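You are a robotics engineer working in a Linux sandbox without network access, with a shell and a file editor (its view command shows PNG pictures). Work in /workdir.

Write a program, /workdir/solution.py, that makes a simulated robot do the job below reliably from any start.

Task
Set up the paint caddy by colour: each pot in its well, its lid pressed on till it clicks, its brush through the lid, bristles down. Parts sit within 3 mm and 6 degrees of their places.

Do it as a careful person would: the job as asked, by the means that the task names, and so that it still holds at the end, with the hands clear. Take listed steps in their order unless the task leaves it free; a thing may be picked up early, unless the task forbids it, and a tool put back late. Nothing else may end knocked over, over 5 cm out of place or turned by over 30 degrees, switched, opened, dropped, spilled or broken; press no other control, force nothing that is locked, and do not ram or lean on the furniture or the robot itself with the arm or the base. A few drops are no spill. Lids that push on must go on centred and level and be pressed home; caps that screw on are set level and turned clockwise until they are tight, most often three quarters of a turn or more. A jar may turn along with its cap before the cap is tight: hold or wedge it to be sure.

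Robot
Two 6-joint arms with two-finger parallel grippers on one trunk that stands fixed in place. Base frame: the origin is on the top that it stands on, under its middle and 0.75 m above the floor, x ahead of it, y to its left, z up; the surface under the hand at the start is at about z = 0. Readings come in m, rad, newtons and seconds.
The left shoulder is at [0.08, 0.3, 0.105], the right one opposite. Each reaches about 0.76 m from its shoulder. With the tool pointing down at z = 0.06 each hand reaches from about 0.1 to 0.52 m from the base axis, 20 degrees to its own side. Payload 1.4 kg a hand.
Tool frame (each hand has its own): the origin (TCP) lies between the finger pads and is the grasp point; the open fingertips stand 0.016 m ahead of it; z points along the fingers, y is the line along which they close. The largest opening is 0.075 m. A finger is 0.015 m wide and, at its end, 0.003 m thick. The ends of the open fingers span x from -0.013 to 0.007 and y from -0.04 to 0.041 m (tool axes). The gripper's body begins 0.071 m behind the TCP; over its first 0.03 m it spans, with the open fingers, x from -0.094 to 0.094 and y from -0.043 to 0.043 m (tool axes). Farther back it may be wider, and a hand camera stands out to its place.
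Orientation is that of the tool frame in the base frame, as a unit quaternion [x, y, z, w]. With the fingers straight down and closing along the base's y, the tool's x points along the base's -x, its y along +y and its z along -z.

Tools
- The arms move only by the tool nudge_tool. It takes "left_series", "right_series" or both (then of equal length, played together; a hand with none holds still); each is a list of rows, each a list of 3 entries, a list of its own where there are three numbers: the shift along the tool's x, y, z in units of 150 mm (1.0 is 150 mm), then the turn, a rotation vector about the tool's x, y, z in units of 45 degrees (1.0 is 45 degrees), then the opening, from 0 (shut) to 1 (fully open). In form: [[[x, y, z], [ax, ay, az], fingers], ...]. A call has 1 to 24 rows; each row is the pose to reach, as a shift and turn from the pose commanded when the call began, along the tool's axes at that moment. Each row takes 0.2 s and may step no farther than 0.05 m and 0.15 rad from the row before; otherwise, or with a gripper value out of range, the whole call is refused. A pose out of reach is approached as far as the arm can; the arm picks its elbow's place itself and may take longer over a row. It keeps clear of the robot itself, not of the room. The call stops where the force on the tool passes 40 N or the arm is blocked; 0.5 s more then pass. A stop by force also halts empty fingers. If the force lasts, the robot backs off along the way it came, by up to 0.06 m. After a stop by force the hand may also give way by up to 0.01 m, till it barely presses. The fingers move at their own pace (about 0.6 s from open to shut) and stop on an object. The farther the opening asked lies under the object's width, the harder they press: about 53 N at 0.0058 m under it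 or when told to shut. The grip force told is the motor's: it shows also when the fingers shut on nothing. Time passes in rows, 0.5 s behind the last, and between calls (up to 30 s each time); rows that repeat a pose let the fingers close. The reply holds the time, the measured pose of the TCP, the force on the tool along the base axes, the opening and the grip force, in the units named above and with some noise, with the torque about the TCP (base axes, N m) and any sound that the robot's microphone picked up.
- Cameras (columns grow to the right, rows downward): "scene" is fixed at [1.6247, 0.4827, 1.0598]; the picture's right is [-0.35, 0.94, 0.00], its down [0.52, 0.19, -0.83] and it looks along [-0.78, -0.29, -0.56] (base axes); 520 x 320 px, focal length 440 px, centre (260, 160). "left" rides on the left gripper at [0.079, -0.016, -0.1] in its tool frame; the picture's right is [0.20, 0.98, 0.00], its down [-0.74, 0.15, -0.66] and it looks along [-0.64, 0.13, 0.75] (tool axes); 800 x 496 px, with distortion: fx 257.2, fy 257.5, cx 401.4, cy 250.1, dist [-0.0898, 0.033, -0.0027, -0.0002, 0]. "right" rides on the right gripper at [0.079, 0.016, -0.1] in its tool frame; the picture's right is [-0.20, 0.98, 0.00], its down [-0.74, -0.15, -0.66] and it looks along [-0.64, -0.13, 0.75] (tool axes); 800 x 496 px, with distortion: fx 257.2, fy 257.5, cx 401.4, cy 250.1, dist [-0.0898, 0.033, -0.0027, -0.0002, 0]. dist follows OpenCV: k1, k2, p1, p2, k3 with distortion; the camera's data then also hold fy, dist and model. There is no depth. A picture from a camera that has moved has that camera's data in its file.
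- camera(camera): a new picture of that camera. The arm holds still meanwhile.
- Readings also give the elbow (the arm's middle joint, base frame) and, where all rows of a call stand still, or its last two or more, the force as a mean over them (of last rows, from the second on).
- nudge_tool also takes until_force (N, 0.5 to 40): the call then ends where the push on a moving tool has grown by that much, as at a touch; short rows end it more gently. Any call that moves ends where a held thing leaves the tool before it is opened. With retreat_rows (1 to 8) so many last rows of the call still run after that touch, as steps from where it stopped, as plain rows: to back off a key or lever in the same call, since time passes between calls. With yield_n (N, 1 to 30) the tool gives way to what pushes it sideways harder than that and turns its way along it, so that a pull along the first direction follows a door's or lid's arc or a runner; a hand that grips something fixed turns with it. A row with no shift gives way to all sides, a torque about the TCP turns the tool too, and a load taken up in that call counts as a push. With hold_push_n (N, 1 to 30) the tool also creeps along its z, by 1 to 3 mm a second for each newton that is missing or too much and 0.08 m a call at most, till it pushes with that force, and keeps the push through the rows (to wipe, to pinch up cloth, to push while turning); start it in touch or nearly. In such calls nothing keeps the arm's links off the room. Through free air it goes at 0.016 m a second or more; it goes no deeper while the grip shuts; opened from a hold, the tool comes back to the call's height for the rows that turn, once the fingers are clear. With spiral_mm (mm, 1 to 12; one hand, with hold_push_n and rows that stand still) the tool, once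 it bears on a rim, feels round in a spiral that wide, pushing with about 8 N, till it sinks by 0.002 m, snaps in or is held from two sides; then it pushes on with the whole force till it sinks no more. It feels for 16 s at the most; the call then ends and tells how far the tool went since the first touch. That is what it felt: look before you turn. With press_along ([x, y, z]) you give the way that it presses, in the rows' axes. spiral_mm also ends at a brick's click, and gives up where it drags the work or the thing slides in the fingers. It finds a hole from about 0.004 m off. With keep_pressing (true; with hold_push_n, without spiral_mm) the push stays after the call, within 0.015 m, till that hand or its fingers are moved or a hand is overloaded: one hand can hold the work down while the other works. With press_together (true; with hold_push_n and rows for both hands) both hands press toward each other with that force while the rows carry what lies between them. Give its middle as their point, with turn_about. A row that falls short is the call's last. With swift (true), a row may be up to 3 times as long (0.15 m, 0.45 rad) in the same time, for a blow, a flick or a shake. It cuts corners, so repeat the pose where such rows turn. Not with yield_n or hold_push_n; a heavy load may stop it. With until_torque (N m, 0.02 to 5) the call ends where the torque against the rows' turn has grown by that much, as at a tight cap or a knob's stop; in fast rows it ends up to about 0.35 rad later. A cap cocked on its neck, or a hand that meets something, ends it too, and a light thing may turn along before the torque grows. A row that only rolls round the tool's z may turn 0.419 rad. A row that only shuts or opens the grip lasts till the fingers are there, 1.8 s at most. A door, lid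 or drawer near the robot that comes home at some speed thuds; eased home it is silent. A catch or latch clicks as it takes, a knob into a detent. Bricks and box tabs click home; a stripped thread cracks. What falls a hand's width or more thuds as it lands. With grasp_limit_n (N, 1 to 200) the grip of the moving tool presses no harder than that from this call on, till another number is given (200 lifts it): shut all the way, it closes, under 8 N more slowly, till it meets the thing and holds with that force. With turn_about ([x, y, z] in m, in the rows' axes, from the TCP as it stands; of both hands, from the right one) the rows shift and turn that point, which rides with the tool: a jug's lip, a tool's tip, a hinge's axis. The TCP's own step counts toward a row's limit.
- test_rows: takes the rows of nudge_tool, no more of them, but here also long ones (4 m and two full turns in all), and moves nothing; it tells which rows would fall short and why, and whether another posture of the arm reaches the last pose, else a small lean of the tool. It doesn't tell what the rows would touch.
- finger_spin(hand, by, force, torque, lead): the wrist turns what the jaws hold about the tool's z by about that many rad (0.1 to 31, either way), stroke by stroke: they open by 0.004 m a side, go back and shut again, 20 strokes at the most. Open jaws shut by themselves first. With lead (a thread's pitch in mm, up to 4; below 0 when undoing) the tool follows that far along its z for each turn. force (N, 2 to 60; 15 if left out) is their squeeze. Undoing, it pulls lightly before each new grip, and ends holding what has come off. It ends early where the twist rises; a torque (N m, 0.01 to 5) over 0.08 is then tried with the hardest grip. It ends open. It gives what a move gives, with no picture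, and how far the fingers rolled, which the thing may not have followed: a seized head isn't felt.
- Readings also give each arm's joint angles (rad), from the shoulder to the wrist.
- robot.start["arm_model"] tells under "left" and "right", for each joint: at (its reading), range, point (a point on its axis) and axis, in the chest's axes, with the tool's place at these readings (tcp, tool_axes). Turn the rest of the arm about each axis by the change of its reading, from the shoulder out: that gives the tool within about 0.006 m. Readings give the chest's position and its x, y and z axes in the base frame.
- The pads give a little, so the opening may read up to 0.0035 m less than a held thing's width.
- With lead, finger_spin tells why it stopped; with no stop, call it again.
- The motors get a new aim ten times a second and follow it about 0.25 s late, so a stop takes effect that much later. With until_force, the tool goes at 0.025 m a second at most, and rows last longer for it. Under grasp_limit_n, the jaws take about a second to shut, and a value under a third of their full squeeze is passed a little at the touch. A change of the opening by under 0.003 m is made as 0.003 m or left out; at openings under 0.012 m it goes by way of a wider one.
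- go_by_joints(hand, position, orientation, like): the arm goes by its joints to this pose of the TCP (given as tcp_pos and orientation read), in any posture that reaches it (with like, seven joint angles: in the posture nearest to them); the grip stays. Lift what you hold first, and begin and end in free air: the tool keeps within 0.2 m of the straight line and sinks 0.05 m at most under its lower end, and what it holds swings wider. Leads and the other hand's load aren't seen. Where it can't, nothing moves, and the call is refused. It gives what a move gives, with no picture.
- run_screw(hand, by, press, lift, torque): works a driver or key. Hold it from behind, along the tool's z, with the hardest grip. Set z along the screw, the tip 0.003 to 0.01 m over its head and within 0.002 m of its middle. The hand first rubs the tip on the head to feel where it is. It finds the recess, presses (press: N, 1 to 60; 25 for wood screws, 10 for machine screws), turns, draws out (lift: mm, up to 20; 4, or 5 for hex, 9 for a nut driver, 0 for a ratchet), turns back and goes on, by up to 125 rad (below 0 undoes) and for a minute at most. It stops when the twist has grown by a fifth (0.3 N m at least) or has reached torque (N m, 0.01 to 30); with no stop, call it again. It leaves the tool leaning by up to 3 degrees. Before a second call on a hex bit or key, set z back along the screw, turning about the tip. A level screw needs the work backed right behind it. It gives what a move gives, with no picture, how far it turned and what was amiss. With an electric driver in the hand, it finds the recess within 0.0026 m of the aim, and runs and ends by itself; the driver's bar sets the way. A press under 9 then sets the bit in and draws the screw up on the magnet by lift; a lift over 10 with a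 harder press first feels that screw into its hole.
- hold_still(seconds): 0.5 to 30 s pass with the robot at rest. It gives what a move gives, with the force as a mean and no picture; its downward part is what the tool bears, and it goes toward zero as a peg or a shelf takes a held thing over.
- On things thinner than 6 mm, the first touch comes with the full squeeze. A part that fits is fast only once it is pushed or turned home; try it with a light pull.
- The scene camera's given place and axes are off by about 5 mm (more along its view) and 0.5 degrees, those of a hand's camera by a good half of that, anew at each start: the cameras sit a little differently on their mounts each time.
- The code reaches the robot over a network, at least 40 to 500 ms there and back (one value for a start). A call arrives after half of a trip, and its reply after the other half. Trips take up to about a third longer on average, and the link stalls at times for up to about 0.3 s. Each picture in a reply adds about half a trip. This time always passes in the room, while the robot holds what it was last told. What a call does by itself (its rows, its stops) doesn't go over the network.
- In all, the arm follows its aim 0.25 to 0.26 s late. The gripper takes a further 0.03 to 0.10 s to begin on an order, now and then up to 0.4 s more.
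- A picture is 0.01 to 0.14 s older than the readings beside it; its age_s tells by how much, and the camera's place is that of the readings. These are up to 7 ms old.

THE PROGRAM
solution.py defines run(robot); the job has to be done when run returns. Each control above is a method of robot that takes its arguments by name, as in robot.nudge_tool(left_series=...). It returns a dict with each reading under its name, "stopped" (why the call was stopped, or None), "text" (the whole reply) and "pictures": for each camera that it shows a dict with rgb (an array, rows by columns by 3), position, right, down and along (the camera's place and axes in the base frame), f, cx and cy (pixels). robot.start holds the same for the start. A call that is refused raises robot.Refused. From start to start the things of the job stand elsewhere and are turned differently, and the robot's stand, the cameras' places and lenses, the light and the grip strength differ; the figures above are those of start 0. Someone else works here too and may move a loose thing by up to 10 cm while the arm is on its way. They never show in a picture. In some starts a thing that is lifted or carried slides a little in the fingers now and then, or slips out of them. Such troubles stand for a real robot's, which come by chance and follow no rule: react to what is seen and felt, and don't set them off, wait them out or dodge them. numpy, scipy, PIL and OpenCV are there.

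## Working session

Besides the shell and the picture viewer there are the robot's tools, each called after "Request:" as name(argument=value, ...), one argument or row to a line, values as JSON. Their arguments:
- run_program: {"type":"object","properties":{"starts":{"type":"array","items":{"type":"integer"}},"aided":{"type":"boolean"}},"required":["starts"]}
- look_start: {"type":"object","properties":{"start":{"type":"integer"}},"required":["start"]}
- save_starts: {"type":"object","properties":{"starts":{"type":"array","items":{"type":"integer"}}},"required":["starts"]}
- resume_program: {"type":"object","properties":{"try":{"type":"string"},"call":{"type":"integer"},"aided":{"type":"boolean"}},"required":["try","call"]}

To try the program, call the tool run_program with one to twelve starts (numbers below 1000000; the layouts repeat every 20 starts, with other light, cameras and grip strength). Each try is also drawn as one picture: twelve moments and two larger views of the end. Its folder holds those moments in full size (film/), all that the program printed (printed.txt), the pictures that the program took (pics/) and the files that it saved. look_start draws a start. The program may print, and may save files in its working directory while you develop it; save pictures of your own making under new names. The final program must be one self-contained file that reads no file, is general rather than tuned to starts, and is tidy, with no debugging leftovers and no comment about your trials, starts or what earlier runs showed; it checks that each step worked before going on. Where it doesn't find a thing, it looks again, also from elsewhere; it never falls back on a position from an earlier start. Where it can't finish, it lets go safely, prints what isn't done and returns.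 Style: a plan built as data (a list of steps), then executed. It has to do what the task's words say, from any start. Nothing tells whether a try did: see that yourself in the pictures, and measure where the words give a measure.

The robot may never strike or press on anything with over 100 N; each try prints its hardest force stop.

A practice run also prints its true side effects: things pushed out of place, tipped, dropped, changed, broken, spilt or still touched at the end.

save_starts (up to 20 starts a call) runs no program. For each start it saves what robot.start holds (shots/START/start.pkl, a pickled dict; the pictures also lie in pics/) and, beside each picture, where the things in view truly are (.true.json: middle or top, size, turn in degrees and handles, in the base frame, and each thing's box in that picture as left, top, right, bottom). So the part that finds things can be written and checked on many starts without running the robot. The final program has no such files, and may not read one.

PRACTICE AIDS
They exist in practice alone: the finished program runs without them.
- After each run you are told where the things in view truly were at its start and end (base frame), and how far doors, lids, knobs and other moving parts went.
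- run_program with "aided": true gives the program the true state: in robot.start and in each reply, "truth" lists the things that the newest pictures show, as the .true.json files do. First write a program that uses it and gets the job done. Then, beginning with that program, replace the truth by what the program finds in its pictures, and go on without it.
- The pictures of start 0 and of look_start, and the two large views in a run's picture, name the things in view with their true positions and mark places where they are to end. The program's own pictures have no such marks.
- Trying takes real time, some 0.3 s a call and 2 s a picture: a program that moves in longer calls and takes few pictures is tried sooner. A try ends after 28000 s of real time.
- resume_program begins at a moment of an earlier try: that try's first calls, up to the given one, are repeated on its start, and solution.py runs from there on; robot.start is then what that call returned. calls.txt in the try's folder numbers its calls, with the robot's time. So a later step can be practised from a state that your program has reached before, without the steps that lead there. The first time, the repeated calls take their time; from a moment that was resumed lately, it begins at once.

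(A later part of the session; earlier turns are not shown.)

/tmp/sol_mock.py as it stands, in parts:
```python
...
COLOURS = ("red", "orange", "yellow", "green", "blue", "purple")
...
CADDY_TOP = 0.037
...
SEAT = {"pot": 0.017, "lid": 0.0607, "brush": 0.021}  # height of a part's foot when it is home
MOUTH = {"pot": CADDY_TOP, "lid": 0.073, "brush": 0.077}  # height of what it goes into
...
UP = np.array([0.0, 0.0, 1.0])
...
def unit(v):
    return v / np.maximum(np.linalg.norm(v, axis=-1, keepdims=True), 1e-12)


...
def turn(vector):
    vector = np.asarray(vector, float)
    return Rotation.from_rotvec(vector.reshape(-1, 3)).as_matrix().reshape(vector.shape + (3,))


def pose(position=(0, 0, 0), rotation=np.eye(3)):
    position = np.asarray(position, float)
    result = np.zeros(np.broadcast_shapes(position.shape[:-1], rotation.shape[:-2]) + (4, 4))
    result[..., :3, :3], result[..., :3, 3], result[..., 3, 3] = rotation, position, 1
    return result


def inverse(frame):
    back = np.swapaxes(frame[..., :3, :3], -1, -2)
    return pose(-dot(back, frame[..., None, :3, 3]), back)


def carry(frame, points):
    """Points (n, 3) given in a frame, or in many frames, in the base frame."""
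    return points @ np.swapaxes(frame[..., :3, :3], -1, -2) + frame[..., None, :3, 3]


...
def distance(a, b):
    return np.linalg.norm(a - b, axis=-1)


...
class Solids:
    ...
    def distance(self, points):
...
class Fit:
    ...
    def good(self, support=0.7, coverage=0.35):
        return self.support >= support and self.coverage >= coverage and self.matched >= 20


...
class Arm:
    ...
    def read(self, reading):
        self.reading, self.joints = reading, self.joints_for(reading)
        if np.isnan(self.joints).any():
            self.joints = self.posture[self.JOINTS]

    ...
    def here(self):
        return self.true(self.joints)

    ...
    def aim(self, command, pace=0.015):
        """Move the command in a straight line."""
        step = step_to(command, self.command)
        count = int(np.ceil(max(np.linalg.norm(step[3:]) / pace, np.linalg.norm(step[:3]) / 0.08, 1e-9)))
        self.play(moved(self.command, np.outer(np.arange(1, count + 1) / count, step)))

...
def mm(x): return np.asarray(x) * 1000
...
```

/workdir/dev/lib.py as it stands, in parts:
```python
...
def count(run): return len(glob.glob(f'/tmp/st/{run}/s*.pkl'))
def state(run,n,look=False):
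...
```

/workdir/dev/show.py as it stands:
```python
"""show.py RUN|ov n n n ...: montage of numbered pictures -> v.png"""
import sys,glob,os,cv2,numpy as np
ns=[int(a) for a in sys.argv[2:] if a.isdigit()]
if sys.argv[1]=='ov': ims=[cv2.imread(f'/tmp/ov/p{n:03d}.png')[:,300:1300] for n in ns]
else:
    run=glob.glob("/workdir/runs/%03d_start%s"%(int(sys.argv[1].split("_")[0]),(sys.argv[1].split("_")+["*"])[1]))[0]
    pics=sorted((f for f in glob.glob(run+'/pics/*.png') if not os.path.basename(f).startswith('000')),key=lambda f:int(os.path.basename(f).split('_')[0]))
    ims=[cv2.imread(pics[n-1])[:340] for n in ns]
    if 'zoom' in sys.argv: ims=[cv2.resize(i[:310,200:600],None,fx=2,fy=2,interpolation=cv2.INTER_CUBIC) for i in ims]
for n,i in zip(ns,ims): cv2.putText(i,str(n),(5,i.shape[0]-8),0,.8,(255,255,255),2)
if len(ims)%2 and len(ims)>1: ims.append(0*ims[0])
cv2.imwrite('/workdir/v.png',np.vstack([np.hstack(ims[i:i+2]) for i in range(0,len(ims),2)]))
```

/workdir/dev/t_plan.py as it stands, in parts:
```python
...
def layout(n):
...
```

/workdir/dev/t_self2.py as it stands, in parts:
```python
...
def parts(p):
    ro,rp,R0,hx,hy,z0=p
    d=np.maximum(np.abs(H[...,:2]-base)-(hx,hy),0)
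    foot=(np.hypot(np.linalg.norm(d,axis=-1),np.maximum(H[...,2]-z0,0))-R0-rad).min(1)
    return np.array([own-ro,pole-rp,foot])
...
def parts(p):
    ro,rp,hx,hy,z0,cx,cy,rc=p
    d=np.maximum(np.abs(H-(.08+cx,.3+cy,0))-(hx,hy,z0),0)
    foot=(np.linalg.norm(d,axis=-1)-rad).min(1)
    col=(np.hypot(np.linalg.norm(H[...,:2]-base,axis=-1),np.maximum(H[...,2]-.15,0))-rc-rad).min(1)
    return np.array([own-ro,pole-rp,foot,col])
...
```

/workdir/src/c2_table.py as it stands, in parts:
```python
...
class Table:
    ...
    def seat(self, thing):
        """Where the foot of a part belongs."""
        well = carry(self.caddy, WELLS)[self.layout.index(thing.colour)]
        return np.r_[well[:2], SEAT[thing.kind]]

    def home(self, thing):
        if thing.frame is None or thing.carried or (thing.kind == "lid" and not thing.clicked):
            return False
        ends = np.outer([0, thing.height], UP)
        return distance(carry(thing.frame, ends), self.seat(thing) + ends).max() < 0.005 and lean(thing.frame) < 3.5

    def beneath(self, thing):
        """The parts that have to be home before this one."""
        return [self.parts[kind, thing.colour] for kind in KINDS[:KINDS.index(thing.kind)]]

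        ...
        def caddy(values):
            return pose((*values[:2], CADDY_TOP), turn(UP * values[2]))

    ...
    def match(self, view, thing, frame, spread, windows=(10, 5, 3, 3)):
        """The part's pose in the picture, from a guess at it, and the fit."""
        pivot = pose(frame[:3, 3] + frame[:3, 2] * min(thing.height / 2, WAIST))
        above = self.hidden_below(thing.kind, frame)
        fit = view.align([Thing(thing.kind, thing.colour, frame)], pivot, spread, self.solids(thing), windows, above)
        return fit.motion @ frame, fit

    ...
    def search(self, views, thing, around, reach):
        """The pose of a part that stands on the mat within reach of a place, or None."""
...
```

View /workdir/v.png

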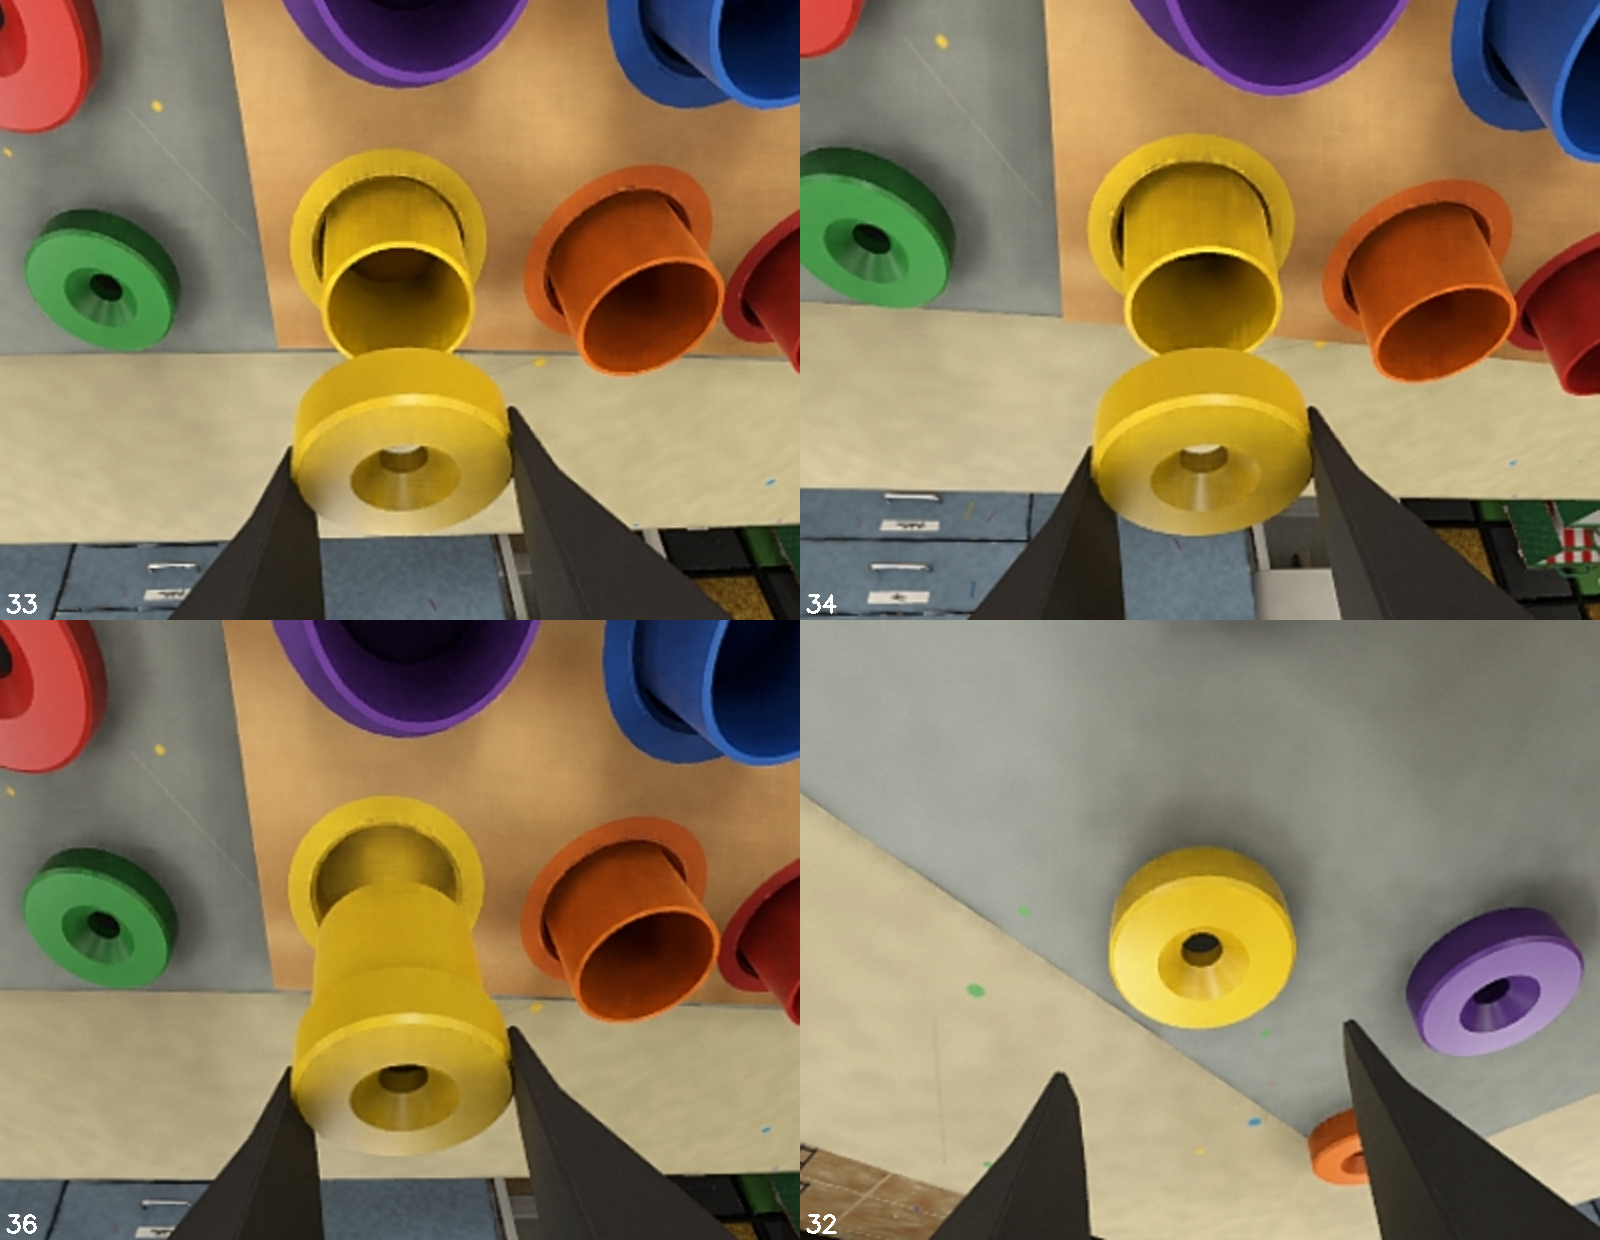

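```bash
cd /workdir && cat dev/replay.py dev/lib.py; echo ------; cat dev/t_seat.py; echo -----; cat dev/t_err.py; ls /tmp/st; df -h /tmp | tail -1
```

```text
"""replay.py RUN_START [own] [prof] [ov]: feed a run's replies to its own solution.py (own) or the current one; states go to /tmp/st/RUN_START, overlays to /tmp/ov"""
import sys,pickle,glob,os,numpy as np,cv2,shutil
run=glob.glob("/workdir/runs/%03d_start%s"%(int(sys.argv[1].split("_")[0]),(sys.argv[1].split("_")+["*"])[1]))[0]
start,log=pickle.load(open(run+'/log.pkl','rb'))
pics=sorted((f for f in glob.glob(run+'/pics/*.png') if not os.path.basename(f).startswith('000')),key=lambda f:int(os.path.basename(f).split('_')[0]))
class End(BaseException): pass
LAST={}
class Robot:
    replay=True
    class Refused(Exception): pass
    def __init__(s): s.start=start; s.i=0; s.p=0
    def __getattr__(s,name):
        def call(**kw):
            if s.i>=len(log): raise End('log ends')
            n,k,r=log[s.i]; s.i+=1
            if n!=name: raise End(f'diverged at {s.i}: {name} for {n}')
            if n=='camera':
                LAST.update(meta=list(r['pictures'].values())[0],path=pics[s.p])
                r=dict(r); r['pictures']={c:dict(p,rgb=cv2.imread(pics[s.p])[...,::-1]) for c,p in r['pictures'].items()}; s.p+=1
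            return r
        return call
path=run+'/solution.py' if 'own' in sys.argv else '/workdir/solution.py'
G={}; exec(compile(open(path).read(),path,'exec'),G)
G['checkpoint']=lambda *a,**k:None
if 'ov' in sys.argv:
    shutil.rmtree('/tmp/ov',ignore_errors=True); os.makedirs('/tmp/ov'); G['KEEP_DIR']='/tmp/ov'
if 'prof' not in sys.argv:
    D='/tmp/st/'+sys.argv[1]; shutil.rmtree(D,ignore_errors=True); os.makedirs(D)
    _pic=G['Arm'].picture; _ji=G['Job'].__init__; J=[]
    def ji(self,r): J.append(self); _ji(self,r)
    G['Job'].__init__=ji
    def picture(arm):
        v=_pic(arm); lo,J[0].lookouts=J[0].lookouts,None
        pickle.dump((J[0],arm,v.eye,dict(LAST),G['_STATE'].get('truth')),open(f'{D}/s{v.number:03d}.pkl','wb')); J[0].lookouts=lo; return v
    G['Arm'].picture=picture
def go():
    try: G['run'](Robot())
    except End as e: print(e)
if 'prof' in sys.argv:
    import cProfile,pstats; cProfile.run('go()','/tmp/prof'); pstats.Stats('/tmp/prof').sort_stats('cumtime').print_stats(45)
else: go()
import pickle,time,sys,json,glob,os,io,contextlib
_src=''.join(open(os.environ.get('SRC','/workdir/src')+'/'+f).read() for f in ['a_base.py','b_vision.py','c_arm.py','c2_table.py','d_job.py'])
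_p=f'/tmp/lib_src{os.getpid()%10}.py'; open(_p,'w').write(_src+open('/workdir/dev/shim.py').read())
exec(compile(open(_p).read(),_p,'exec'))
quiet=lambda: contextlib.redirect_stdout(io.StringIO())
def count(run): return len(glob.glob(f'/tmp/st/{run}/s*.pkl'))
def state(run,n,look=False):
    job,arm,eye,last,tr=pickle.load(open(f'/tmp/st/{run}/s{n:03d}.pkl','rb')); _STATE['truth']=tr; _STATE['pics']=n
    v=View(dict(last['meta'],rgb=cv2.imread(last['path'])[...,::-1]),eye)
    if look:
        class R:
            def camera(s,camera): return dict(pictures={camera:dict(last['meta'],rgb=cv2.imread(last['path'])[...,::-1])})
        arm.robot=R()
        with quiet(): v=job.look(arm)
    return job,arm,v
def montage(views,cols=2,scale=2,crop=(150,650,0,350)):
    ims=[]
    for v in views:
        i=draw(v,scale)[crop[2]*scale:crop[3]*scale,crop[0]*scale:crop[1]*scale].copy(); cv2.putText(i,str(v.number),(5,i.shape[0]-8),0,.8,(255,255,255),2); ims.append(i)
    while len(ims)%cols: ims.append(0*ims[0])
    cv2.imwrite('/workdir/v.png',np.vstack([np.hstack(ims[i:i+cols]) for i in range(0,len(ims),cols)]))
------
exec(open('/workdir/dev/lib.py').read())
for run in sys.argv[1:]:
  for n in range(11,count(run)+1):
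    job,arm,eye,last,tr=pickle.load(open(f'/tmp/st/{run}/s{n:03d}.pkl','rb')); T=job.table
    near=[t for t in T.parts.values() if t.kind=='brush' and t.frame is not None and not t.carried and distance(t.middle[:2],arm.here[:2,3])<.04 and T.on_caddy(t.middle)]
    if not near or arm.held: continue
    job,arm,v=state(run,n,True); T=job.table; t=T.parts['brush',near[0].colour]
    f,fit=T.locate(v,t,pose(T.seat(t))); t.frame=f
    tru=lambda k,p:min((x for x in tr if k in x['name']),key=lambda x:distance(np.array(x['centre']),p))
    b=tru('brush',t.middle); l=tru('lid',t.middle)
    print(run,n,t,'mid',mm(t.middle-T.seat(t))[:2],'top',mm(carry(f,UP[None]*.15)[0]-T.seat(t))[:2],'lean %.1f'%lean(f),fit,T.home(t),'| true-lid',mm(np.subtract(b['centre'],l['centre'])[:2]),b['tilt'])
-----
exec(open('/workdir/dev/lib.py').read())
def to_true(T):
    yc=round((T.caddy[1,3]-.025)/.05)*.05+.025; xc=.39 if T.caddy[0,3]>.32 else .26
    R=np.eye(3) if T.caddy[0,0]>0 else turn(UP*np.pi)
    return pose((xc,yc,CADDY_TOP),R)@inverse(T.caddy)
def err(T,t,frame,arm):
    M=to_true(T); mid=carry(M,Thing(t.kind,frame=frame).middle[None])[0]
    c=[x for x in _STATE['truth'] or [] if t.kind in x['name']]
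    if not c: return None
    e=min((mid-x['centre'] for x in c),key=np.linalg.norm)
    al=unit(-arm.here[:3,0]*(1,1,0))
    return mm([e@al,e@np.cross(UP,al),e[2]]) if np.linalg.norm(e)<.012 else None
def bench(runs,kinds=KINDS,show=False):
  R={}
  for run in runs:
   for n in range(11,count(run)+1):
    job,arm,eye,last,tr=pickle.load(open(f'/tmp/st/{run}/s{n:03d}.pkl','rb')); T=job.table
    if not job.surveyed: continue
    near=[t for t in T.parts.values() if t.kind in kinds and t.frame is not None and not t.carried and distance(t.middle[:2],arm.here[:2,3])<.04 and not any(o.kind!=t.kind and o.frame is not None and o.middle[2]>t.middle[2] and distance(o.middle[:2],t.middle[:2])<.01 for o in T.parts.values())]
    if not (arm.held.kind in kinds if arm.held else near): continue
    job,arm,v=state(run,n,True); T=job.table
    def add(k,e,s):
        if e is not None:
            R.setdefault(k,[]).append(np.r_[e,100*s])
            if show: print(run,n,k,e,'%.2f'%s)
    if arm.held: add('held '+arm.held.kind,err(T,arm.held,arm.here@arm.in_hand,arm),0)
    else:
        for t in near:
            t=T.parts[t.kind,t.colour]; f,fit=T.locate(v,t,t.frame)
            if fit.good(.6): add(('seated ' if T.on_caddy(t.middle) else 'loose ')+t.kind,err(T,t,f,arm),fit.support)
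  for k,a in sorted(R.items()): a=np.array(a); print('  ',k,len(a),'mean',a.mean(0),'sd',a.std(0))
if __name__=='__main__' and len(sys.argv)>1: bench([a for a in sys.argv[1:] if '_' in a],show='show' in sys.argv)
10_1
10_11
10_6
9_0
9_3
/dev/vda        252G  3.5G   78G   5% /
```

```bash
cd /workdir && cat dev/mock.py
```

```text
"""mock.py LAYOUT [events...]: run solution.py on a kinematic toy robot (logic test only). events: drop:KIND:COLOUR:POSE  move:KIND:COLOUR  slide:KIND:COLOUR"""
import sys,pickle,json,glob,os,time,numpy as np,cv2,shutil
G={}; exec(compile(open(os.environ.get('SOL','/workdir/solution.py')).read(),'/workdir/solution.py','exec'),G); globals().update({k:v for k,v in G.items() if not k.startswith('__')})
N=int(sys.argv[1]); EV=[a.split(':') for a in sys.argv[2:] if ':' in a]
start=pickle.load(open(f'/workdir/shots/{N}/start.pkl','rb'))
tr=json.load(open(glob.glob(f'/workdir/shots/{N}/pics/*scene*.true.json')[0])); tr=tr['things'] if 'things' in tr else tr
RGB=dict(red=(190,35,35),orange=(235,110,30),yellow=(240,195,35),green=(45,130,50),blue=(40,85,170),purple=(110,50,150))
rng=np.random.default_rng(N)
cad=[t for t in tr if 'caddy' in t['name']]
by=[t['centre'][1] for t in tr if 'brush' in t['name']]
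cc=cad[0]['centre'] if cad else [.39 if [t for t in tr if "brush" in t["name"]][0]["centre"][0]<.3 else .26,np.mean(by),0]
CAD=pose((cc[0],cc[1],CADDY_TOP)); W=dict(zip(COLOURS,carry(CAD,WELLS)))
things=[]
for kind in KINDS:
    cs=[t['centre'] for t in tr if kind in t['name']]
    k=0
    while len(cs)<6:
        k+=1; c=np.mean(cs,0)+np.r_[rng.uniform(-.13,.13,2),0]*(1+k/1000)
        if min(distance(c[:2],np.array(t['centre'][:2])) for t in tr+[{'centre':x} for x in cs])>.08-k*1e-5 and abs(c[1]-cc[1])>.19 and .17<c[0]<.49: cs.append(c)
    things+=[Thing(kind,col,pose((c[0],c[1],MAT))) for col,c in zip(rng.permutation(COLOURS),cs)]
SL=[t.frame.copy() for t in things if t.kind=='brush']
get=lambda k,c:[t for t in things if t.kind==k and t.colour==c][0]
class Robot:
    replay=True
    class Refused(Exception): pass
    def __init__(s):
        s.start=start; s.t=0; s.a={n:Arm(s,n) for n in ('left','right')}; s.np=0
        for a in s.a.values(): a.cmd=a.reading.copy(); a.pos=a.reading.copy(); a.gap=.075; a.f=0; a.load=None; a.worst=1
    def reply(s,text='',stopped=None):
        r=dict(stopped=stopped,text=text,time=s.t,pictures={},heard='snap' if 'snap' in text else None)
        for n,a in s.a.items():
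            r.update({n+'_tcp_pos':a.pos[:3,3].tolist(),n+'_orientation':Rotation.from_matrix(a.pos[:3,:3]).as_quat().tolist(),n+'_finger_gap':a.gap,n+'_ft_force':[0,0,a.f],n+'_joint angles':np.insert(a.joints_for(a.pos),2,0).tolist(),n+'_grasp_force':53. if a.load else 0.})
        return r
    def support(s,t):
        foot=t.frame[:3,3]
        if lean(t.frame)>20: return -1
        for c,w in W.items():
            d=distance(foot[:2],w[:2]); pot=get('pot',c); inw=distance(pot.frame[:2,3],w[:2])<.003 and pot is not t
            if t.kind=='pot' and d<.002: return SEAT['pot']
            if t.kind=='lid' and inw and d<.05:
                return (SEAT['lid']+(0 if getattr(t,'clicked',0) else .002)) if distance(foot[:2],pot.frame[:2,3])<.0015 else MOUTH['lid']
            if t.kind=='brush' and inw and d<.03: return SEAT['brush'] if d<.008 else MOUTH['brush']
        return CADDY_TOP if (np.abs(foot[:2]-CAD[:2,3])<CADDY_HALF[:2]).all() else MAT
    def go_by_joints(s,hand,position,orientation,like):
        a=s.a[hand]; a.cmd=pose(position,Rotation.from_quat(orientation).as_matrix()); a.pos=a.cmd.copy(); s.t+=1; return s.reply()
    def hold_still(s,seconds): s.t+=seconds; return s.reply()
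    def nudge_tool(s,**kw):
        (key,rows),=kw.items(); a=s.a[key.split('_')[0]]; base=a.cmd; text=''; assert 1<=len(rows)<=24
        s.t+=.7
        for sh,ro,g in rows:
            new=base@pose(np.array(sh)*.15,turn(np.array(ro)*np.pi/4)); st=step_to(new,a.cmd); s.t+=.2
            if np.linalg.norm(st[3:])>.05 or np.linalg.norm(st[:3])>.15 or not 0<=g<=1: raise s.Refused('row too long')
            q=a.joints_for(new)
            if not ((q>a.limits[:,0])&(q<a.limits[:,1])).all(): return s.reply('hand out of reach')
            if a.leeway(q[None],a.gap)[0]<-.003: print('MOCK HIT self'); return s.reply('hand out of reach')
            before=a.pos; a.cmd=new; a.pos=new.copy(); a.f=0
            if a.load:
                t=a.load; t.frame=a.pos@a.rel; sup=s.support(t); low=t.frame[2,3]
                was=getattr(t,'rests',None); t.rests=None
                if was is not None and low<was+1e-4:
                    a.pos=before; t.frame=a.pos@a.rel; t.rests=was; a.f=800*(was-low)
                elif low<sup-1e-4 and sup>0:
                    a.f=800*(sup-low); a.pos=raised(before,sup-(before@a.rel)[2,3]) if sup-low>.008 else raised(a.pos,sup-low); t.frame=a.pos@a.rel; t.rests=sup
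                if t.kind=='lid' and t.rests and .05<t.rests<.07 and a.f>14 and not getattr(t,'clicked',0):
                    t.clicked=1; t.rests-=.002; a.pos=raised(a.pos,-.002); t.frame=a.pos@a.rel; text='heard: snap'
                for e in list(EV):
                    if e[1:3]==[t.kind,t.colour] and t.frame[2,3]>a.lifted+.05:
                        if e[0]=='drop':
                            EV.remove(e); a.load=None; a.gap=0; m=t.middle*(1,1,0)+np.r_[rng.uniform(-.02,.02,2),0]; an=rng.uniform(0,6.3); ax=np.r_[np.cos(an),np.sin(an),0]
                            if t.kind=='brush': m=m+(-.045,0,0); ax=np.r_[0,np.sign(ax[0]),0]
                            t.frame={'up':pose(m+UP*MAT),'lying':standing(m-ax*t.height/2+UP*(MAT+t.radius),ax),'flipped':standing(m+UP*(MAT+t.height),-UP)}[e[3]]
                            print('MOCK drop',t,desc(t.frame)); return s.reply(stopped='the held thing left the tool')
                        if e[0]=='slide':
                            EV.remove(e); a.rel=pose(PINCH)@pose((0,0,.003),turn([0,.15,0]))@pose(-PINCH)@a.rel; t.frame=a.pos@a.rel
            for e in list(EV):
                t=get(*e[1:3])
                if e[0]=='move' and distance(t.middle,a.pos[:3,3])<.13:
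                    EV.remove(e)
                    for _ in range(200):
                        p=t.frame[:3,3]+np.r_[rng.uniform(-.07,.07,2),0]
                        if min(distance(p[:2],o.middle[:2]) for o in things if o is not t)>.065 and abs(p[1]-cc[1])>.17: t.frame=pose(p); print('MOCK move',t,mm(p)); break
            want=g*.075; a.gap=want if not a.load else max(want,a.gap)
            if a.load and want>2*a.load.radius:
                t=a.load; a.load=None; t.rests=None; sup=s.support(t); print('MOCK release',t,desc(t.frame),'above %.1f'%mm(t.frame[2,3]-sup))
                if lean(t.frame)<20: t.frame=pose((*t.frame[:2,3],sup))
            elif not a.load and want<.004:
                for t in things:
                    p=carry(inverse(t.frame)@a.pos,PINCH[None])[0]
                    if np.hypot(*p[:2])<.011 and 0<p[2]<t.height+.003:
                        a.load=t; a.rel=inverse(a.pos)@t.frame; a.rel[1,3]-=carry(a.rel,UP[None]*p[2])[0,1]; a.gap=2*t.radius-.0015; a.lifted=t.frame[2,3]
            q=a.joints_for(a.pos)[None]; a.errors*=0
            sol=Solids([POLE,(raised(CAD,-CADDY_HALF[2]),CADDY_HALF,False)]+[t.solid() for t in things if t is not a.load and distance(t.middle,a.pos[:3,3])<.4 and not (a.gap<.004 and distance(t.middle,a.pos[:3,3])<.06)])
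            c=a.clearance(q,a.gap,sol,MAT-.003)[0]
            if c<-.002: print('MOCK HIT',a.name,'%.1f'%mm(c),mm(a.pos[:3,3]))
        return s.reply(text)
    def camera(s,camera):
        a=s.a[camera]; p=dict(start['pictures'][camera]); eye=a.pos@a.mount; s.t+=.25; s.np+=1
        im=np.full((496,800,3),135,np.uint8); v=View.__new__(View); v.focal=np.array([p['f'],p['fy']]); v.centre=np.array([p['cx'],p['cy']]); v.distortion=p['dist']; v.eye=eye
        def poly(pts,col):
            loc=(pts-eye[:3,3])@eye[:3,:3]; ok=(loc[:,2]>.012)&(np.abs(loc[:,:2]).max(1)<2.6*loc[:,2])
            if ok.sum()>3:
                m=np.zeros((496*2,1600),np.uint8); cv2.fillConvexPoly(big,cv2.convexHull(np.rint((v.pixels(pts[ok])*2+.5)*16).astype(np.int32)),col,cv2.LINE_8,4)
        big=np.full((992,1600,3),135,np.uint8)
        an=np.linspace(0,2*np.pi,48); circ=np.c_[np.cos(an),np.sin(an),0*an]
        def body(fr,prof,col):
            for (r0,h0),(r1,h1) in zip(prof,prof[1:]):
                n=max(1,int((h1-h0)/.015))
                for k in range(n): poly(carry(fr,np.vstack([circ*(r0+(r1-r0)*u/n)+UP*(h0+(h1-h0)*u/n) for u in (k,k+1)])),col)
        for c,w in W.items(): poly(w+circ*.0358,RGB[c])
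        items=[(t.middle,t) for t in things]+[(f[:3,3]+UP*.03,f) for f in SL]
        for m,t in sorted(items,key=lambda i:-distance(i[0][:2],eye[:2,3])+i[0][2]*.05):
            if not isinstance(t,Thing): body(t,PROFILES['sleeve'],(190,170,150)); continue
            prof=PROFILES[t.kind]; z=t.frame[2,3]
            if t.kind=='brush' and z<.03 and lean(t.frame)<20: prof=[(.0052,(.069 if z<.012 else .077)-z)]+prof[1:]
            if t.kind=='pot' and .012<z<.03 and lean(t.frame)<20: prof=[(.025,.037-z),prof[-1]]
            body(t.frame,prof,RGB[t.colour])
        for h in FINGER_HULLS:
            for side in (-1,1): poly(carry(a.pos,(h+[0,a.gap/2,0])*[1,side,1]),(45,45,45))
        im=cv2.GaussianBlur(cv2.resize(big,(800,496),interpolation=cv2.INTER_AREA),(0,0),.6); im[380:,250:550]=(52,50,51)
        cv2.imwrite(f'{s.np:03d}.png',im[...,::-1])
        p['rgb']=im; p.update(position=eye[:3,3],right=eye[:3,0],down=eye[:3,1],along=eye[:3,2]); return dict(stopped=None,text='',pictures={camera:p})
D=f'/tmp/mock{N}'; shutil.rmtree(D,ignore_errors=True); os.makedirs(D); os.chdir(D)
if 'ov' in sys.argv: os.makedirs('/tmp/ov',exist_ok=True); G['KEEP_DIR']='/tmp/ov'
r=Robot()
if 'prof' in sys.argv:
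    import cProfile,pstats; cProfile.run('G["run"](r)','/tmp/prof'); pstats.Stats('/tmp/prof').sort_stats('cumtime').print_stats(50)
else: G['run'](r)
bad=[f'{t} {desc(pose(-np.r_[W[t.colour][:2],SEAT[t.kind]])@t.frame)}' for t in things if distance(t.frame[:3,3],np.r_[W[t.colour][:2],SEAT[t.kind]])>.003 or (t.kind=='lid' and not getattr(t,'clicked',0))]
print('MOCK END t=%.0f pics=%d'%(r.t,r.np),'bad:',len(bad),bad[:4])
```

```bash
cd /workdir && time (for r in 13_28 13_30 13_32 13_34 13_35 13_36 13_37 13_39 12_5 12_9 12_13 12_18; do echo $r; done | OMP_NUM_THREADS=1 xargs -P2 -I{} sh -c 'python3 dev/replay.py {} own > /tmp/rp_{}.txt 2>&1'); for r in /tmp/st/*; do echo $r $(ls $r | wc -l); done
```

```text
/tmp/st/10_1 81
/tmp/st/10_11 84
/tmp/st/10_6 73
/tmp/st/12_13 79
/tmp/st/12_18 76
/tmp/st/12_5 81
/tmp/st/12_9 73
/tmp/st/13_28 69
/tmp/st/13_30 100
/tmp/st/13_32 73
/tmp/st/13_34 76
/tmp/st/13_35 140
/tmp/st/13_36 70
/tmp/st/13_37 73
/tmp/st/13_39 74
/tmp/st/9_0 71
/tmp/st/9_3 84
real	6m41.865s
user	12m0.369s
sys	0m41.585s
```

```bash
cd /workdir && cat > dev/t_wells.py <<'E'
exec(open('/workdir/dev/lib.py').read())
R={}
for run in sys.argv[1:]:
  for n in range(11,count(run)+1):
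    job,arm,eye,last,tr=pickle.load(open(f'/tmp/st/{run}/s{n:03d}.pkl','rb')); T=job.table
    if not job.surveyed or arm.held or not tr: continue
    if not any(T.home(t) for t in T.parts.values()): continue
    k=len(arm.sightings)
    job,arm,v=state(run,n,True); T=job.table
    if len(arm.sightings)==k: continue
    yc=round((T.caddy[1,3]-.025)/.05)*.05+.025; xc=.39 if T.caddy[0,3]>.32 else .26
    if xc<.3: continue
    M=pose((xc,yc,CADDY_TOP))@inverse(T.caddy)
    for c in COLOURS:
        t=T.parts['lid',c] if T.home(T.parts['lid',c]) else T.parts['pot',c]
        if not T.home(t): continue
        f,fit=T.match(v,t,pose(T.seat(t)),np.array([.002,.002,.002,.003,.003,.0003]),(6,4,3,3))
        if not fit.good(.85,.5): continue
        m=carry(M,f[None,:3,3])[0][:2]
        p=min((np.array(x['centre'][:2]) for x in tr if 'pot' in x['name']),key=lambda p:distance(p,m))
        if distance(p,m)<.006: R.setdefault((T.layout.index(c),t.kind,arm.name),[]).append(mm(p-m))
for k in sorted(R): a=np.array(R[k]); print(k,len(a),'true-measured',a.mean(0),'sd',a.std(0))
E
(OMP_NUM_THREADS=1 python3 dev/t_wells.py 13_28 13_30 13_32 13_34 13_36 13_37 13_39 12_5 12_9 12_13 10_1 10_6 10_11 9_0)
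```

```text
(0, 'lid', 'left') 10 true-measured [-0.3  0.9] sd [0.5 0.6]
(0, 'lid', 'right') 117 true-measured [0.4 0.5] sd [0.8 1. ]
(0, 'pot', 'left') 27 true-measured [ 0.1 -0.1] sd [0.5 0.5]
(0, 'pot', 'right') 19 true-measured [-0.8 -0.2] sd [1.3 0.9]
(1, 'lid', 'left') 10 true-measured [-0.   0.9] sd [0.7 1.4]
(1, 'lid', 'right') 123 true-measured [0.  0.3] sd [0.8 0.9]
(1, 'pot', 'left') 22 true-measured [-0.6  0. ] sd [0.8 0.4]
(1, 'pot', 'right') 24 true-measured [-0.3 -0.5] sd [0.6 0.8]
(2, 'lid', 'left') 6 true-measured [0.  0.5] sd [0.3 0.6]
(2, 'lid', 'right') 143 true-measured [-0.3  0.2] sd [0.6 0.6]
(2, 'pot', 'left') 2 true-measured [-1.3 -0.2] sd [1.4 0.5]
(2, 'pot', 'right') 21 true-measured [-0.2 -0.3] sd [0.9 0.6]
(3, 'lid', 'left') 12 true-measured [0.  0.6] sd [0.4 0.5]
(3, 'lid', 'right') 109 true-measured [-0.1  0.5] sd [0.6 0.9]
(3, 'pot', 'left') 67 true-measured [ 0.5 -0.4] sd [0.4 0.6]
(3, 'pot', 'right') 10 true-measured [-0.8  0. ] sd [0.2 1.2]
(4, 'lid', 'left') 13 true-measured [0.4 1. ] sd [0.8 1.3]
(4, 'lid', 'right') 149 true-measured [0.3 0.6] sd [0.8 1. ]
(4, 'pot', 'left') 51 true-measured [ 0.3 -0.5] sd [1.  0.6]
(4, 'pot', 'right') 24 true-measured [-0.5 -0.1] sd [1.2 1.1]
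(5, 'lid', 'left') 12 true-measured [0.5 0.5] sd [0.5 0.9]
(5, 'lid', 'right') 175 true-measured [0.2 0.2] sd [0.7 0.6]
(5, 'pot', 'left') 26 true-measured [-0.2  0.1] sd [1.2 0.5]
(5, 'pot', 'right') 31 true-measured [-0.6 -0.4] sd [0.9 0.9]
```

```bash
cd /workdir && cat > dev/t_stage.py <<'E'
import pickle,glob,sys,re,numpy as np
np.set_printoptions(precision=1,suppress=True,linewidth=200)
rows=[];B=[]
for d in sorted(sum([glob.glob('runs/%s*'%a) for a in sys.argv[1:]],[])):
    st,log=pickle.load(open(d+'/log.pkl','rb'))
    if not st.get('truth') or 'start35' in d or '010_start18' in d: continue
    L=open(d+'/printed.txt').read().splitlines()
    cad=[l for l in L if '] caddy [' in l][0]; x,y=map(float,re.search(r'caddy \[ *([-\d.]+) +([-\d.]+)',cad).groups())
    yc=round((y/1000-.025)/.05)*.05+.025; xc=.39 if x>320 else .26
    wells=np.array([(xc+i*.044,yc+j*.088) for i in(-1,1) for j in(-1,0,1)])
    num=lambda l:int(re.match(r'\[(\d+)',l).group(1))
    for i,l in enumerate(L):
        m=re.search(r'\] left [-\d.]+ (\w+) (lid|brush) $',l)
        if not m: continue
        n=num(l); kind=m.group(2); pl=[k for k in L[i:i+25] if 'placed' in k]
        if not pl: continue
        e=num(pl[0]); hv=num([k for k in L[:i] if 'hover' in k][-1])
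        side=[s for s in('left','right') if s+'_series' in log[n-1][1]][0]
        tcp=np.array(log[n-1][2][side+'_tcp_pos'][:2]); w=wells[np.linalg.norm(wells-tcp,axis=1).argmin()]
        rad=w-(.06,.3 if side=='left' else -.3); rad/=np.linalg.norm(rad); tan=np.array([-rad[1],rad[0]])*(1 if side=='right' else -1)
        def off(k,name='pot'):
            t=min((t for t in log[k-1][2]['truth'] if name in t['name']),key=lambda t:np.linalg.norm(t['centre'][:2]-w)); p=(t['centre'][:2]-w)*1000
            return [p@rad,p@tan]
        if kind=='lid': rows.append([off(k) for k in (hv,n,n+1,e-4,e-3,e-2,e-1)])
        else: B.append([off(hv),off(e)]+[off(k,'brush') for k in (n,e-2,e)])
for names,a in ((['hover','last sink','first press','click','relaxed','opened','lifted'],rows),(['pot before','pot after','brush last sink','opened','lifted'],B)):
    a=np.array(a); print(len(a))
    for k,nm in enumerate(names): print('%-16s'%nm,a[:,k].mean(0),a[:,k].std(0),'rms %.2f'%np.sqrt((a[:,k]**2).sum(1).mean()))
E
python3 dev/t_stage.py 009 010 012 013; grep -A8 "left .* lid $" runs/013_start34/printed.txt | cut -c1-150 | head -70
```

```text
96
hover            [-0.4  0.5] [0.7 0.8] rms 1.26
last sink        [0.  0.8] [0.9 0.7] rms 1.37
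first press      [0.2 0.7] [0.9 0.7] rms 1.36
click            [0.3 0.8] [0.9 0.7] rms 1.42
relaxed          [0.5 0.7] [0.9 0.7] rms 1.43
opened           [0.5 0.5] [0.9 0.7] rms 1.30
lifted           [0.5 0.5] [0.9 0.7] rms 1.30
117
pot before       [0.5 0.3] [0.9 0.9] rms 1.41
pot after        [0.5 0.2] [1.  0.8] rms 1.39
brush last sink  [0.3 0.5] [1.6 1.3] rms 2.17
opened           [0.5 0.2] [1.8 1.2] rms 2.19
lifted           [0.5 0.2] [1.8 1.2] rms 2.20
[214 p33 371s] left 0.8 yellow lid 
[214 p33 371s] gap 55.8
[215 p33 373s] press 15 [-0.7  0.7 -1.9] ax[0.  0.2] [ 0.9  0.4 15.1] 0
[216 p33 374s] press 20 [-0.9  0.8 -2.7] ax[0.2 0.2] [-1.8 -1.5 18.5] 0
[217 p33 376s] REPLY nudge_tool None ['heard: snap']
[217 p33 376s] press 25 [-1.2  0.4 -4.4] ax[0.4 0.1] [-1.6 -1.2 22.6] 1
[221 p34 382s] sight right <154 s0.99 c0.40> off [-0.2  6.7  5.  -0.9  0.6  0.2]
[221 p34 382s] check yellow lid [-0.1  0.5 -0. ] ax[0. 0.] <41 s0.98 c0.60>
[221 p34 382s] placed yellow lid True home True TRUE mid [ 434. -162.   69.] tilt 0 mine-true [-4.2  4.7 -0.2]
--
[243 p36 414s] left 0.7 orange lid 
[243 p36 414s] gap 55.8
[244 p36 417s] press 15 [-0.5  1.8 -1.6] ax[-0.3  0. ] [-0.8 -2.3 12.7] 1
[245 p36 419s] REPLY nudge_tool None ['heard: snap']
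[245 p36 419s] press 20 [-1.2  1.5 -3.9] ax[-0.2  0.1] [ 0.5  0.  21.4] 2
[249 p37 424s] sight right <148 s1.00 c0.39> off [ 5.   4.7  3.  -0.2  0.   0.6]
[249 p37 424s] check orange lid [0.3 0.7 0.1] ax[-0. -0.] <43 s1.00 c0.61>
[249 p37 424s] placed orange lid True home True TRUE mid [435. -74.  69.] tilt 0 mine-true [-4.8  4.9 -0. ]
CHECKPOINT 249
--
[273 p39 458s] left 1.5 red lid 
[273 p39 458s] gap 56.2
[274 p39 461s] press 15 [-0.9  1.  -1.8] ax[-0.5 -0.2] [-2.  -1.8 14.4] 2
[275 p39 463s] REPLY nudge_tool None ['heard: snap']
[275 p39 463s] press 20 [-1.6  0.7 -4. ] ax[-0.3 -0. ] [-1.1 -2.  21.6] 3
[279 p40 469s] sight right <81 s1.00 c0.21> off [ 6.6  2.2  2.6  0.1  0.4 -0.2]
[279 p40 469s] check red lid [0.6 1.1 0.2] ax[-0. -0.] <46 s0.98 c0.67>
[279 p40 469s] placed red lid True home True TRUE mid [435.  15.  69.] tilt 0 mine-true [-4.6  4.4  0.1]
CHECKPOINT 279
--
[310 p43 513s] left 0.8 purple lid 
[310 p43 513s] gap 55.8
[311 p43 515s] press 15 [-2.1  1.1 -0.5] ax[-0.1 -0.2] [ 0.   0.9 14.5] 3
[312 p43 517s] REPLY nudge_tool None ['heard: snap']
[312 p43 517s] press 20 [-2.6  0.6 -2.2] ax[-0.  -0.1] [ 1.4 -0.8 19.6] 4
[316 p44 522s] sight right <179 s0.97 c0.48> off [ 5.   1.5  1.8 -0.8 -0.2  0.9]
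[316 p44 522s] check purple lid [-0.3  0.9  0.1] ax[-0. -0.] <40 s0.91 c0.63>
[316 p44 522s] placed purple lid True home True TRUE mid [ 434. -162.   69.] tilt 0 mine-true [-92.3   5.1  -0.1]
CHECKPOINT 316
--
[347 p47 567s] left 0.5 blue lid 
[347 p47 567s] gap 55.8
[348 p47 569s] press 15 [-2.   0.1 -1. ] ax[-0.2 -0.1] [-0.2  0.1 14.3] 4
[349 p47 570s] press 20 [-2.4  0.3 -1.6] ax[-0.1  0.1] [ 0.2  0.1 18.8] 4
[350 p47 572s] REPLY nudge_tool None ['heard: snap']
[350 p47 572s] press 25 [-4.1 -0.5 -4.5] ax[0.2 0.4] [-0.5 -1.7 24. ] 5
[354 p48 578s] sight right <158 s0.97 c0.42> off [ 5.7  0.2  1.4 -0.  -0.   1.1]
[354 p48 578s] check blue lid [-0.5  0.9  0.2] ax[ 0. -0.] <44 s0.98 c0.64>
[354 p48 578s] placed blue lid True home True TRUE mid [435. -74.  69.] tilt 0 mine-true [-93.6   5.    0. ]
--
[378 p50 614s] left 1.6 green lid 
[378 p50 614s] gap 56.2
[379 p50 616s] press 15 [-0.3  0.  -1.2] ax[-0.5 -0.4] [-0.9 -1.  15.3] 5
[380 p50 618s] REPLY nudge_tool None ['heard: snap']
[380 p50 618s] press 20 [-1.4  0.1 -2.6] ax[-0.4 -0.3] [-2.1 -2.4 19.1] 6
[384 p51 624s] sight right <119 s1.00 c0.31> off [ 5.7  1.2 -0.1  0.4  0.2  0.9]
[384 p51 624s] check green lid [0.5 1.1 0.4] ax[-0. -0.] <45 s0.98 c0.66>
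[384 p51 624s] placed green lid True home True TRUE mid [347.  15.  69.] tilt 0 mine-true [-4.7  4.3  0.2]
CHECKPOINT 384
```

```bash
cd /workdir && cat > dev/t_budget.py <<'E'
exec(open('/workdir/dev/lib.py').read())
import re
R={}
vec=lambda s:np.array([float(v) for v in re.findall(r'-?\d+\.?\d*',s)])
for run in sys.argv[1:]:
    d=glob.glob("/workdir/runs/%03d_start%s"%(int(run.split("_")[0]),run.split("_")[1]))[0]
    st,log=pickle.load(open(d+'/log.pkl','rb')); L=open(d+'/printed.txt').read().splitlines()
    num=lambda l:int(re.match(r'\[(\d+)',l).group(1)); pic=lambda l:int(re.search(r' p(\d+) ',l).group(1))
    for i,l in enumerate(L):
        m=re.search(r'\] left [-\d.]+ (\w+) (pot|lid|brush) $',l)
        if not m: continue
        c,kind=m.groups(); j=max(k for k in range(i) if 'hover' in L[k])
        job,arm,eye,last,tr=pickle.load(open(f'/tmp/st/{run}/s{pic(l)+1:03d}.pkl','rb')); T=job.table; t=T.parts[kind,c]
        yc=round((T.caddy[1,3]-.025)/.05)*.05+.025; xc=.39 if T.caddy[0,3]>.32 else .26
        M=pose((xc,yc,CADDY_TOP),np.eye(3) if T.caddy[0,0]>0 else turn(UP*np.pi))@inverse(T.caddy)
        seat=T.seat(t); aim=seat.copy()
        if kind!='pot': aim[:2]=T.beneath(t)[-1].frame[:2,3]
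        if distance(t.frame[:3,3],seat)>.02: continue
        fw=unit(-arm.here[:3,0]*(1,1,0)); A=np.array([fw,np.cross(UP,fw)*(1 if arm.name=='right' else -1)])[:,:2]
        def true(n,p):
            x=[np.array(x['centre']) for x in log[n-1][2]['truth'] if kind in x['name']]
            x=min(x,key=lambda x:distance(x,p)); return x if distance(x,p)<.012 else None
        hv=vec(L[j].split(kind)[1].split('TRUE')[0]); axis=np.r_[np.radians(hv[3:5]),1]
        mine=carry(M,(aim+hv[:3]/1000+axis*t.height/2)[None])[0]; th=true(num(L[j]),mine)
        sinks=[k for k in L[j:i] if 'sink' in k]
        if th is None or not sinks: continue
        row=[A@mm(th-mine)[:2]]
        top=[k for k in sinks if vec(k.split('sink')[1])[3]>(MOUTH[kind]-SEAT[kind])*1000]
        for k in (top[-1] if top else sinks[0],sinks[-1]):
            v=vec(k.split('sink')[1]); mine=carry(M,(aim+v[1:4]/1000+np.r_[v[5],-v[4],1000]/1000*t.height/2)[None])[0]; tt=true(num(k),mine)
            row.append(A@mm(tt-mine)[:2] if tt is not None else np.full(2,np.nan))
        row.append(A@v[1:3]); row.append(A@mm(aim-seat)[:2])
        R.setdefault((kind,arm.name),[]).append(row)
for k in sorted(R):
    a=np.array(R[k]); print(k,len(a))
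    for i,nm in enumerate(['true-mine hover','true-mine mouth','true-mine bottom','servo','aim']): print('    %-18s'%nm,np.nanmean(a[:,i],0),np.nanstd(a[:,i],0))
    print('    %-18s'%'drift',np.nanmean(a[:,1]-a[:,0],0),np.nanstd(a[:,1]-a[:,0],0))
E
python3 dev/t_budget.py 13_28 13_30 13_32 13_34 13_36 13_37 13_39 12_5 12_9 12_13 12_18 10_1 10_6 10_11 9_0 9_3
```

```text
('brush', 'left') 17
    true-mine hover    [0.6 1.2] [1.5 0.8]
    true-mine mouth    [0.  0.8] [1.8 1. ]
    true-mine bottom   [-0.2 -0.2] [1.8 1.2]
    servo              [0.4 0.1] [0.7 0.3]
    aim                [ 0.2 -0.6] [0.5 0.5]
    drift              [-0.6 -0.4] [0.8 0.9]
('brush', 'right') 99
    true-mine hover    [-0.   1.3] [1.1 1. ]
    true-mine mouth    [0.1 0.6] [1.2 1.2]
    true-mine bottom   [0.  0.1] [1.1 1.2]
    servo              [0.4 0.1] [0.7 0.4]
    aim                [0.3 0.4] [0.6 0.6]
    drift              [ 0.1 -0.7] [0.5 0.9]
('lid', 'left') 4
    true-mine hover    [0.6 0.3] [0.5 0.5]
    true-mine mouth    [1.  0.2] [0.8 0.5]
    true-mine bottom   [ 1.1 -0.1] [0.4 0.8]
    servo              [0.5 0.2] [0.3 0.4]
    aim                [-0.   0.2] [0.6 0.2]
    drift              [ 0.4 -0.1] [0.3 0.6]
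('lid', 'right') 60
    true-mine hover    [-0.   0.2] [0.6 0.4]
    true-mine mouth    [-0.1  0.3] [0.8 0.7]
    true-mine bottom   [0.  0.5] [0.8 0.6]
    servo              [0.6 0. ] [0.4 0.4]
    aim                [-0.4  0.4] [0.6 0.5]
    drift              [-0.1  0.1] [0.5 0.7]
('pot', 'left') 78
    true-mine hover    [-1.   0.3] [0.6 0.5]
    true-mine mouth    [-1.9  0.6] [0.7 1.1]
    true-mine bottom   [-1.9  0.6] [0.7 1. ]
    servo              [ 1.  -0.2] [0.6 0.5]
    aim                [0. 0.] [0. 0.]
    drift              [-0.9  0.3] [0.7 1.1]
('pot', 'right') 18
    true-mine hover    [-1.4  0.1] [0.8 0.4]
    true-mine mouth    [-1.3 -0.4] [0.8 0.6]
    true-mine bottom   [-1.1 -0.8] [0.8 0.6]
    servo              [0.1 0.2] [0.5 0.3]
    aim                [0. 0.] [0. 0.]
    drift              [ 0.1 -0.5] [0.4 0.6]
```

```bash
cd /workdir && python3 dev/show.py 13_34 53 54 74 75 && grep " p53 \| p54 \| p74 \| p75 " runs/013_start34/printed.txt | grep "sight\|hover\|load\|check" | cut -c1-160
```

```text
[397 p53 644s] load yellow brush <70 s0.90 c0.67> swell 0.08 slip [-6.5  6.5  3.8  0.6  0.2  0.7]
[397 p53 644s] sight right <67 s1.00 c0.17> off [-0.3  3.1 -5.9  1.6 -2.3 -1.9]
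[397 p53 644s] hover yellow brush [-4.7  6.2 97.9] ax[ 0.5 -0.7] TRUE mid [ 428. -157.  196.] tilt 1 mine-true [-1.3  3.1 -3. ]
[414 p54 663s] sight right <74 s1.00 c0.19> off [-1.2  4.9 -0.3 -0.4 -0.4 -0.8]
[414 p54 663s] check yellow brush [ 0.6 -0.2 -0.1] ax[-0.5 -0.4] <61 s1.00 c0.79>
[600 p74 897s] load green brush <75 s0.99 c0.66> swell 0.05 slip [-5.3  7.5  3.8  0.8 -0.1  0.4]
[600 p74 897s] sight right <65 s1.00 c0.17> off [-1.5 -0.7 -1.9  0.5 -0.3  0.6]
[600 p74 897s] hover green brush [-7.5 -1.2 96. ] ax[ 1.8 -0.1] TRUE mid [341.  14. 192.] tilt 1 mine-true [-3.4  3.7  0.4]
[615 p75 913s] sight right <64 s1.00 c0.17> off [ 4.3  4.6 -3.3  0.  -0.4  0.1]
[615 p75 913s] check green brush [-0.7 -0.8 -0. ] ax[1.3 0.8] <63 s1.00 c0.82>
```

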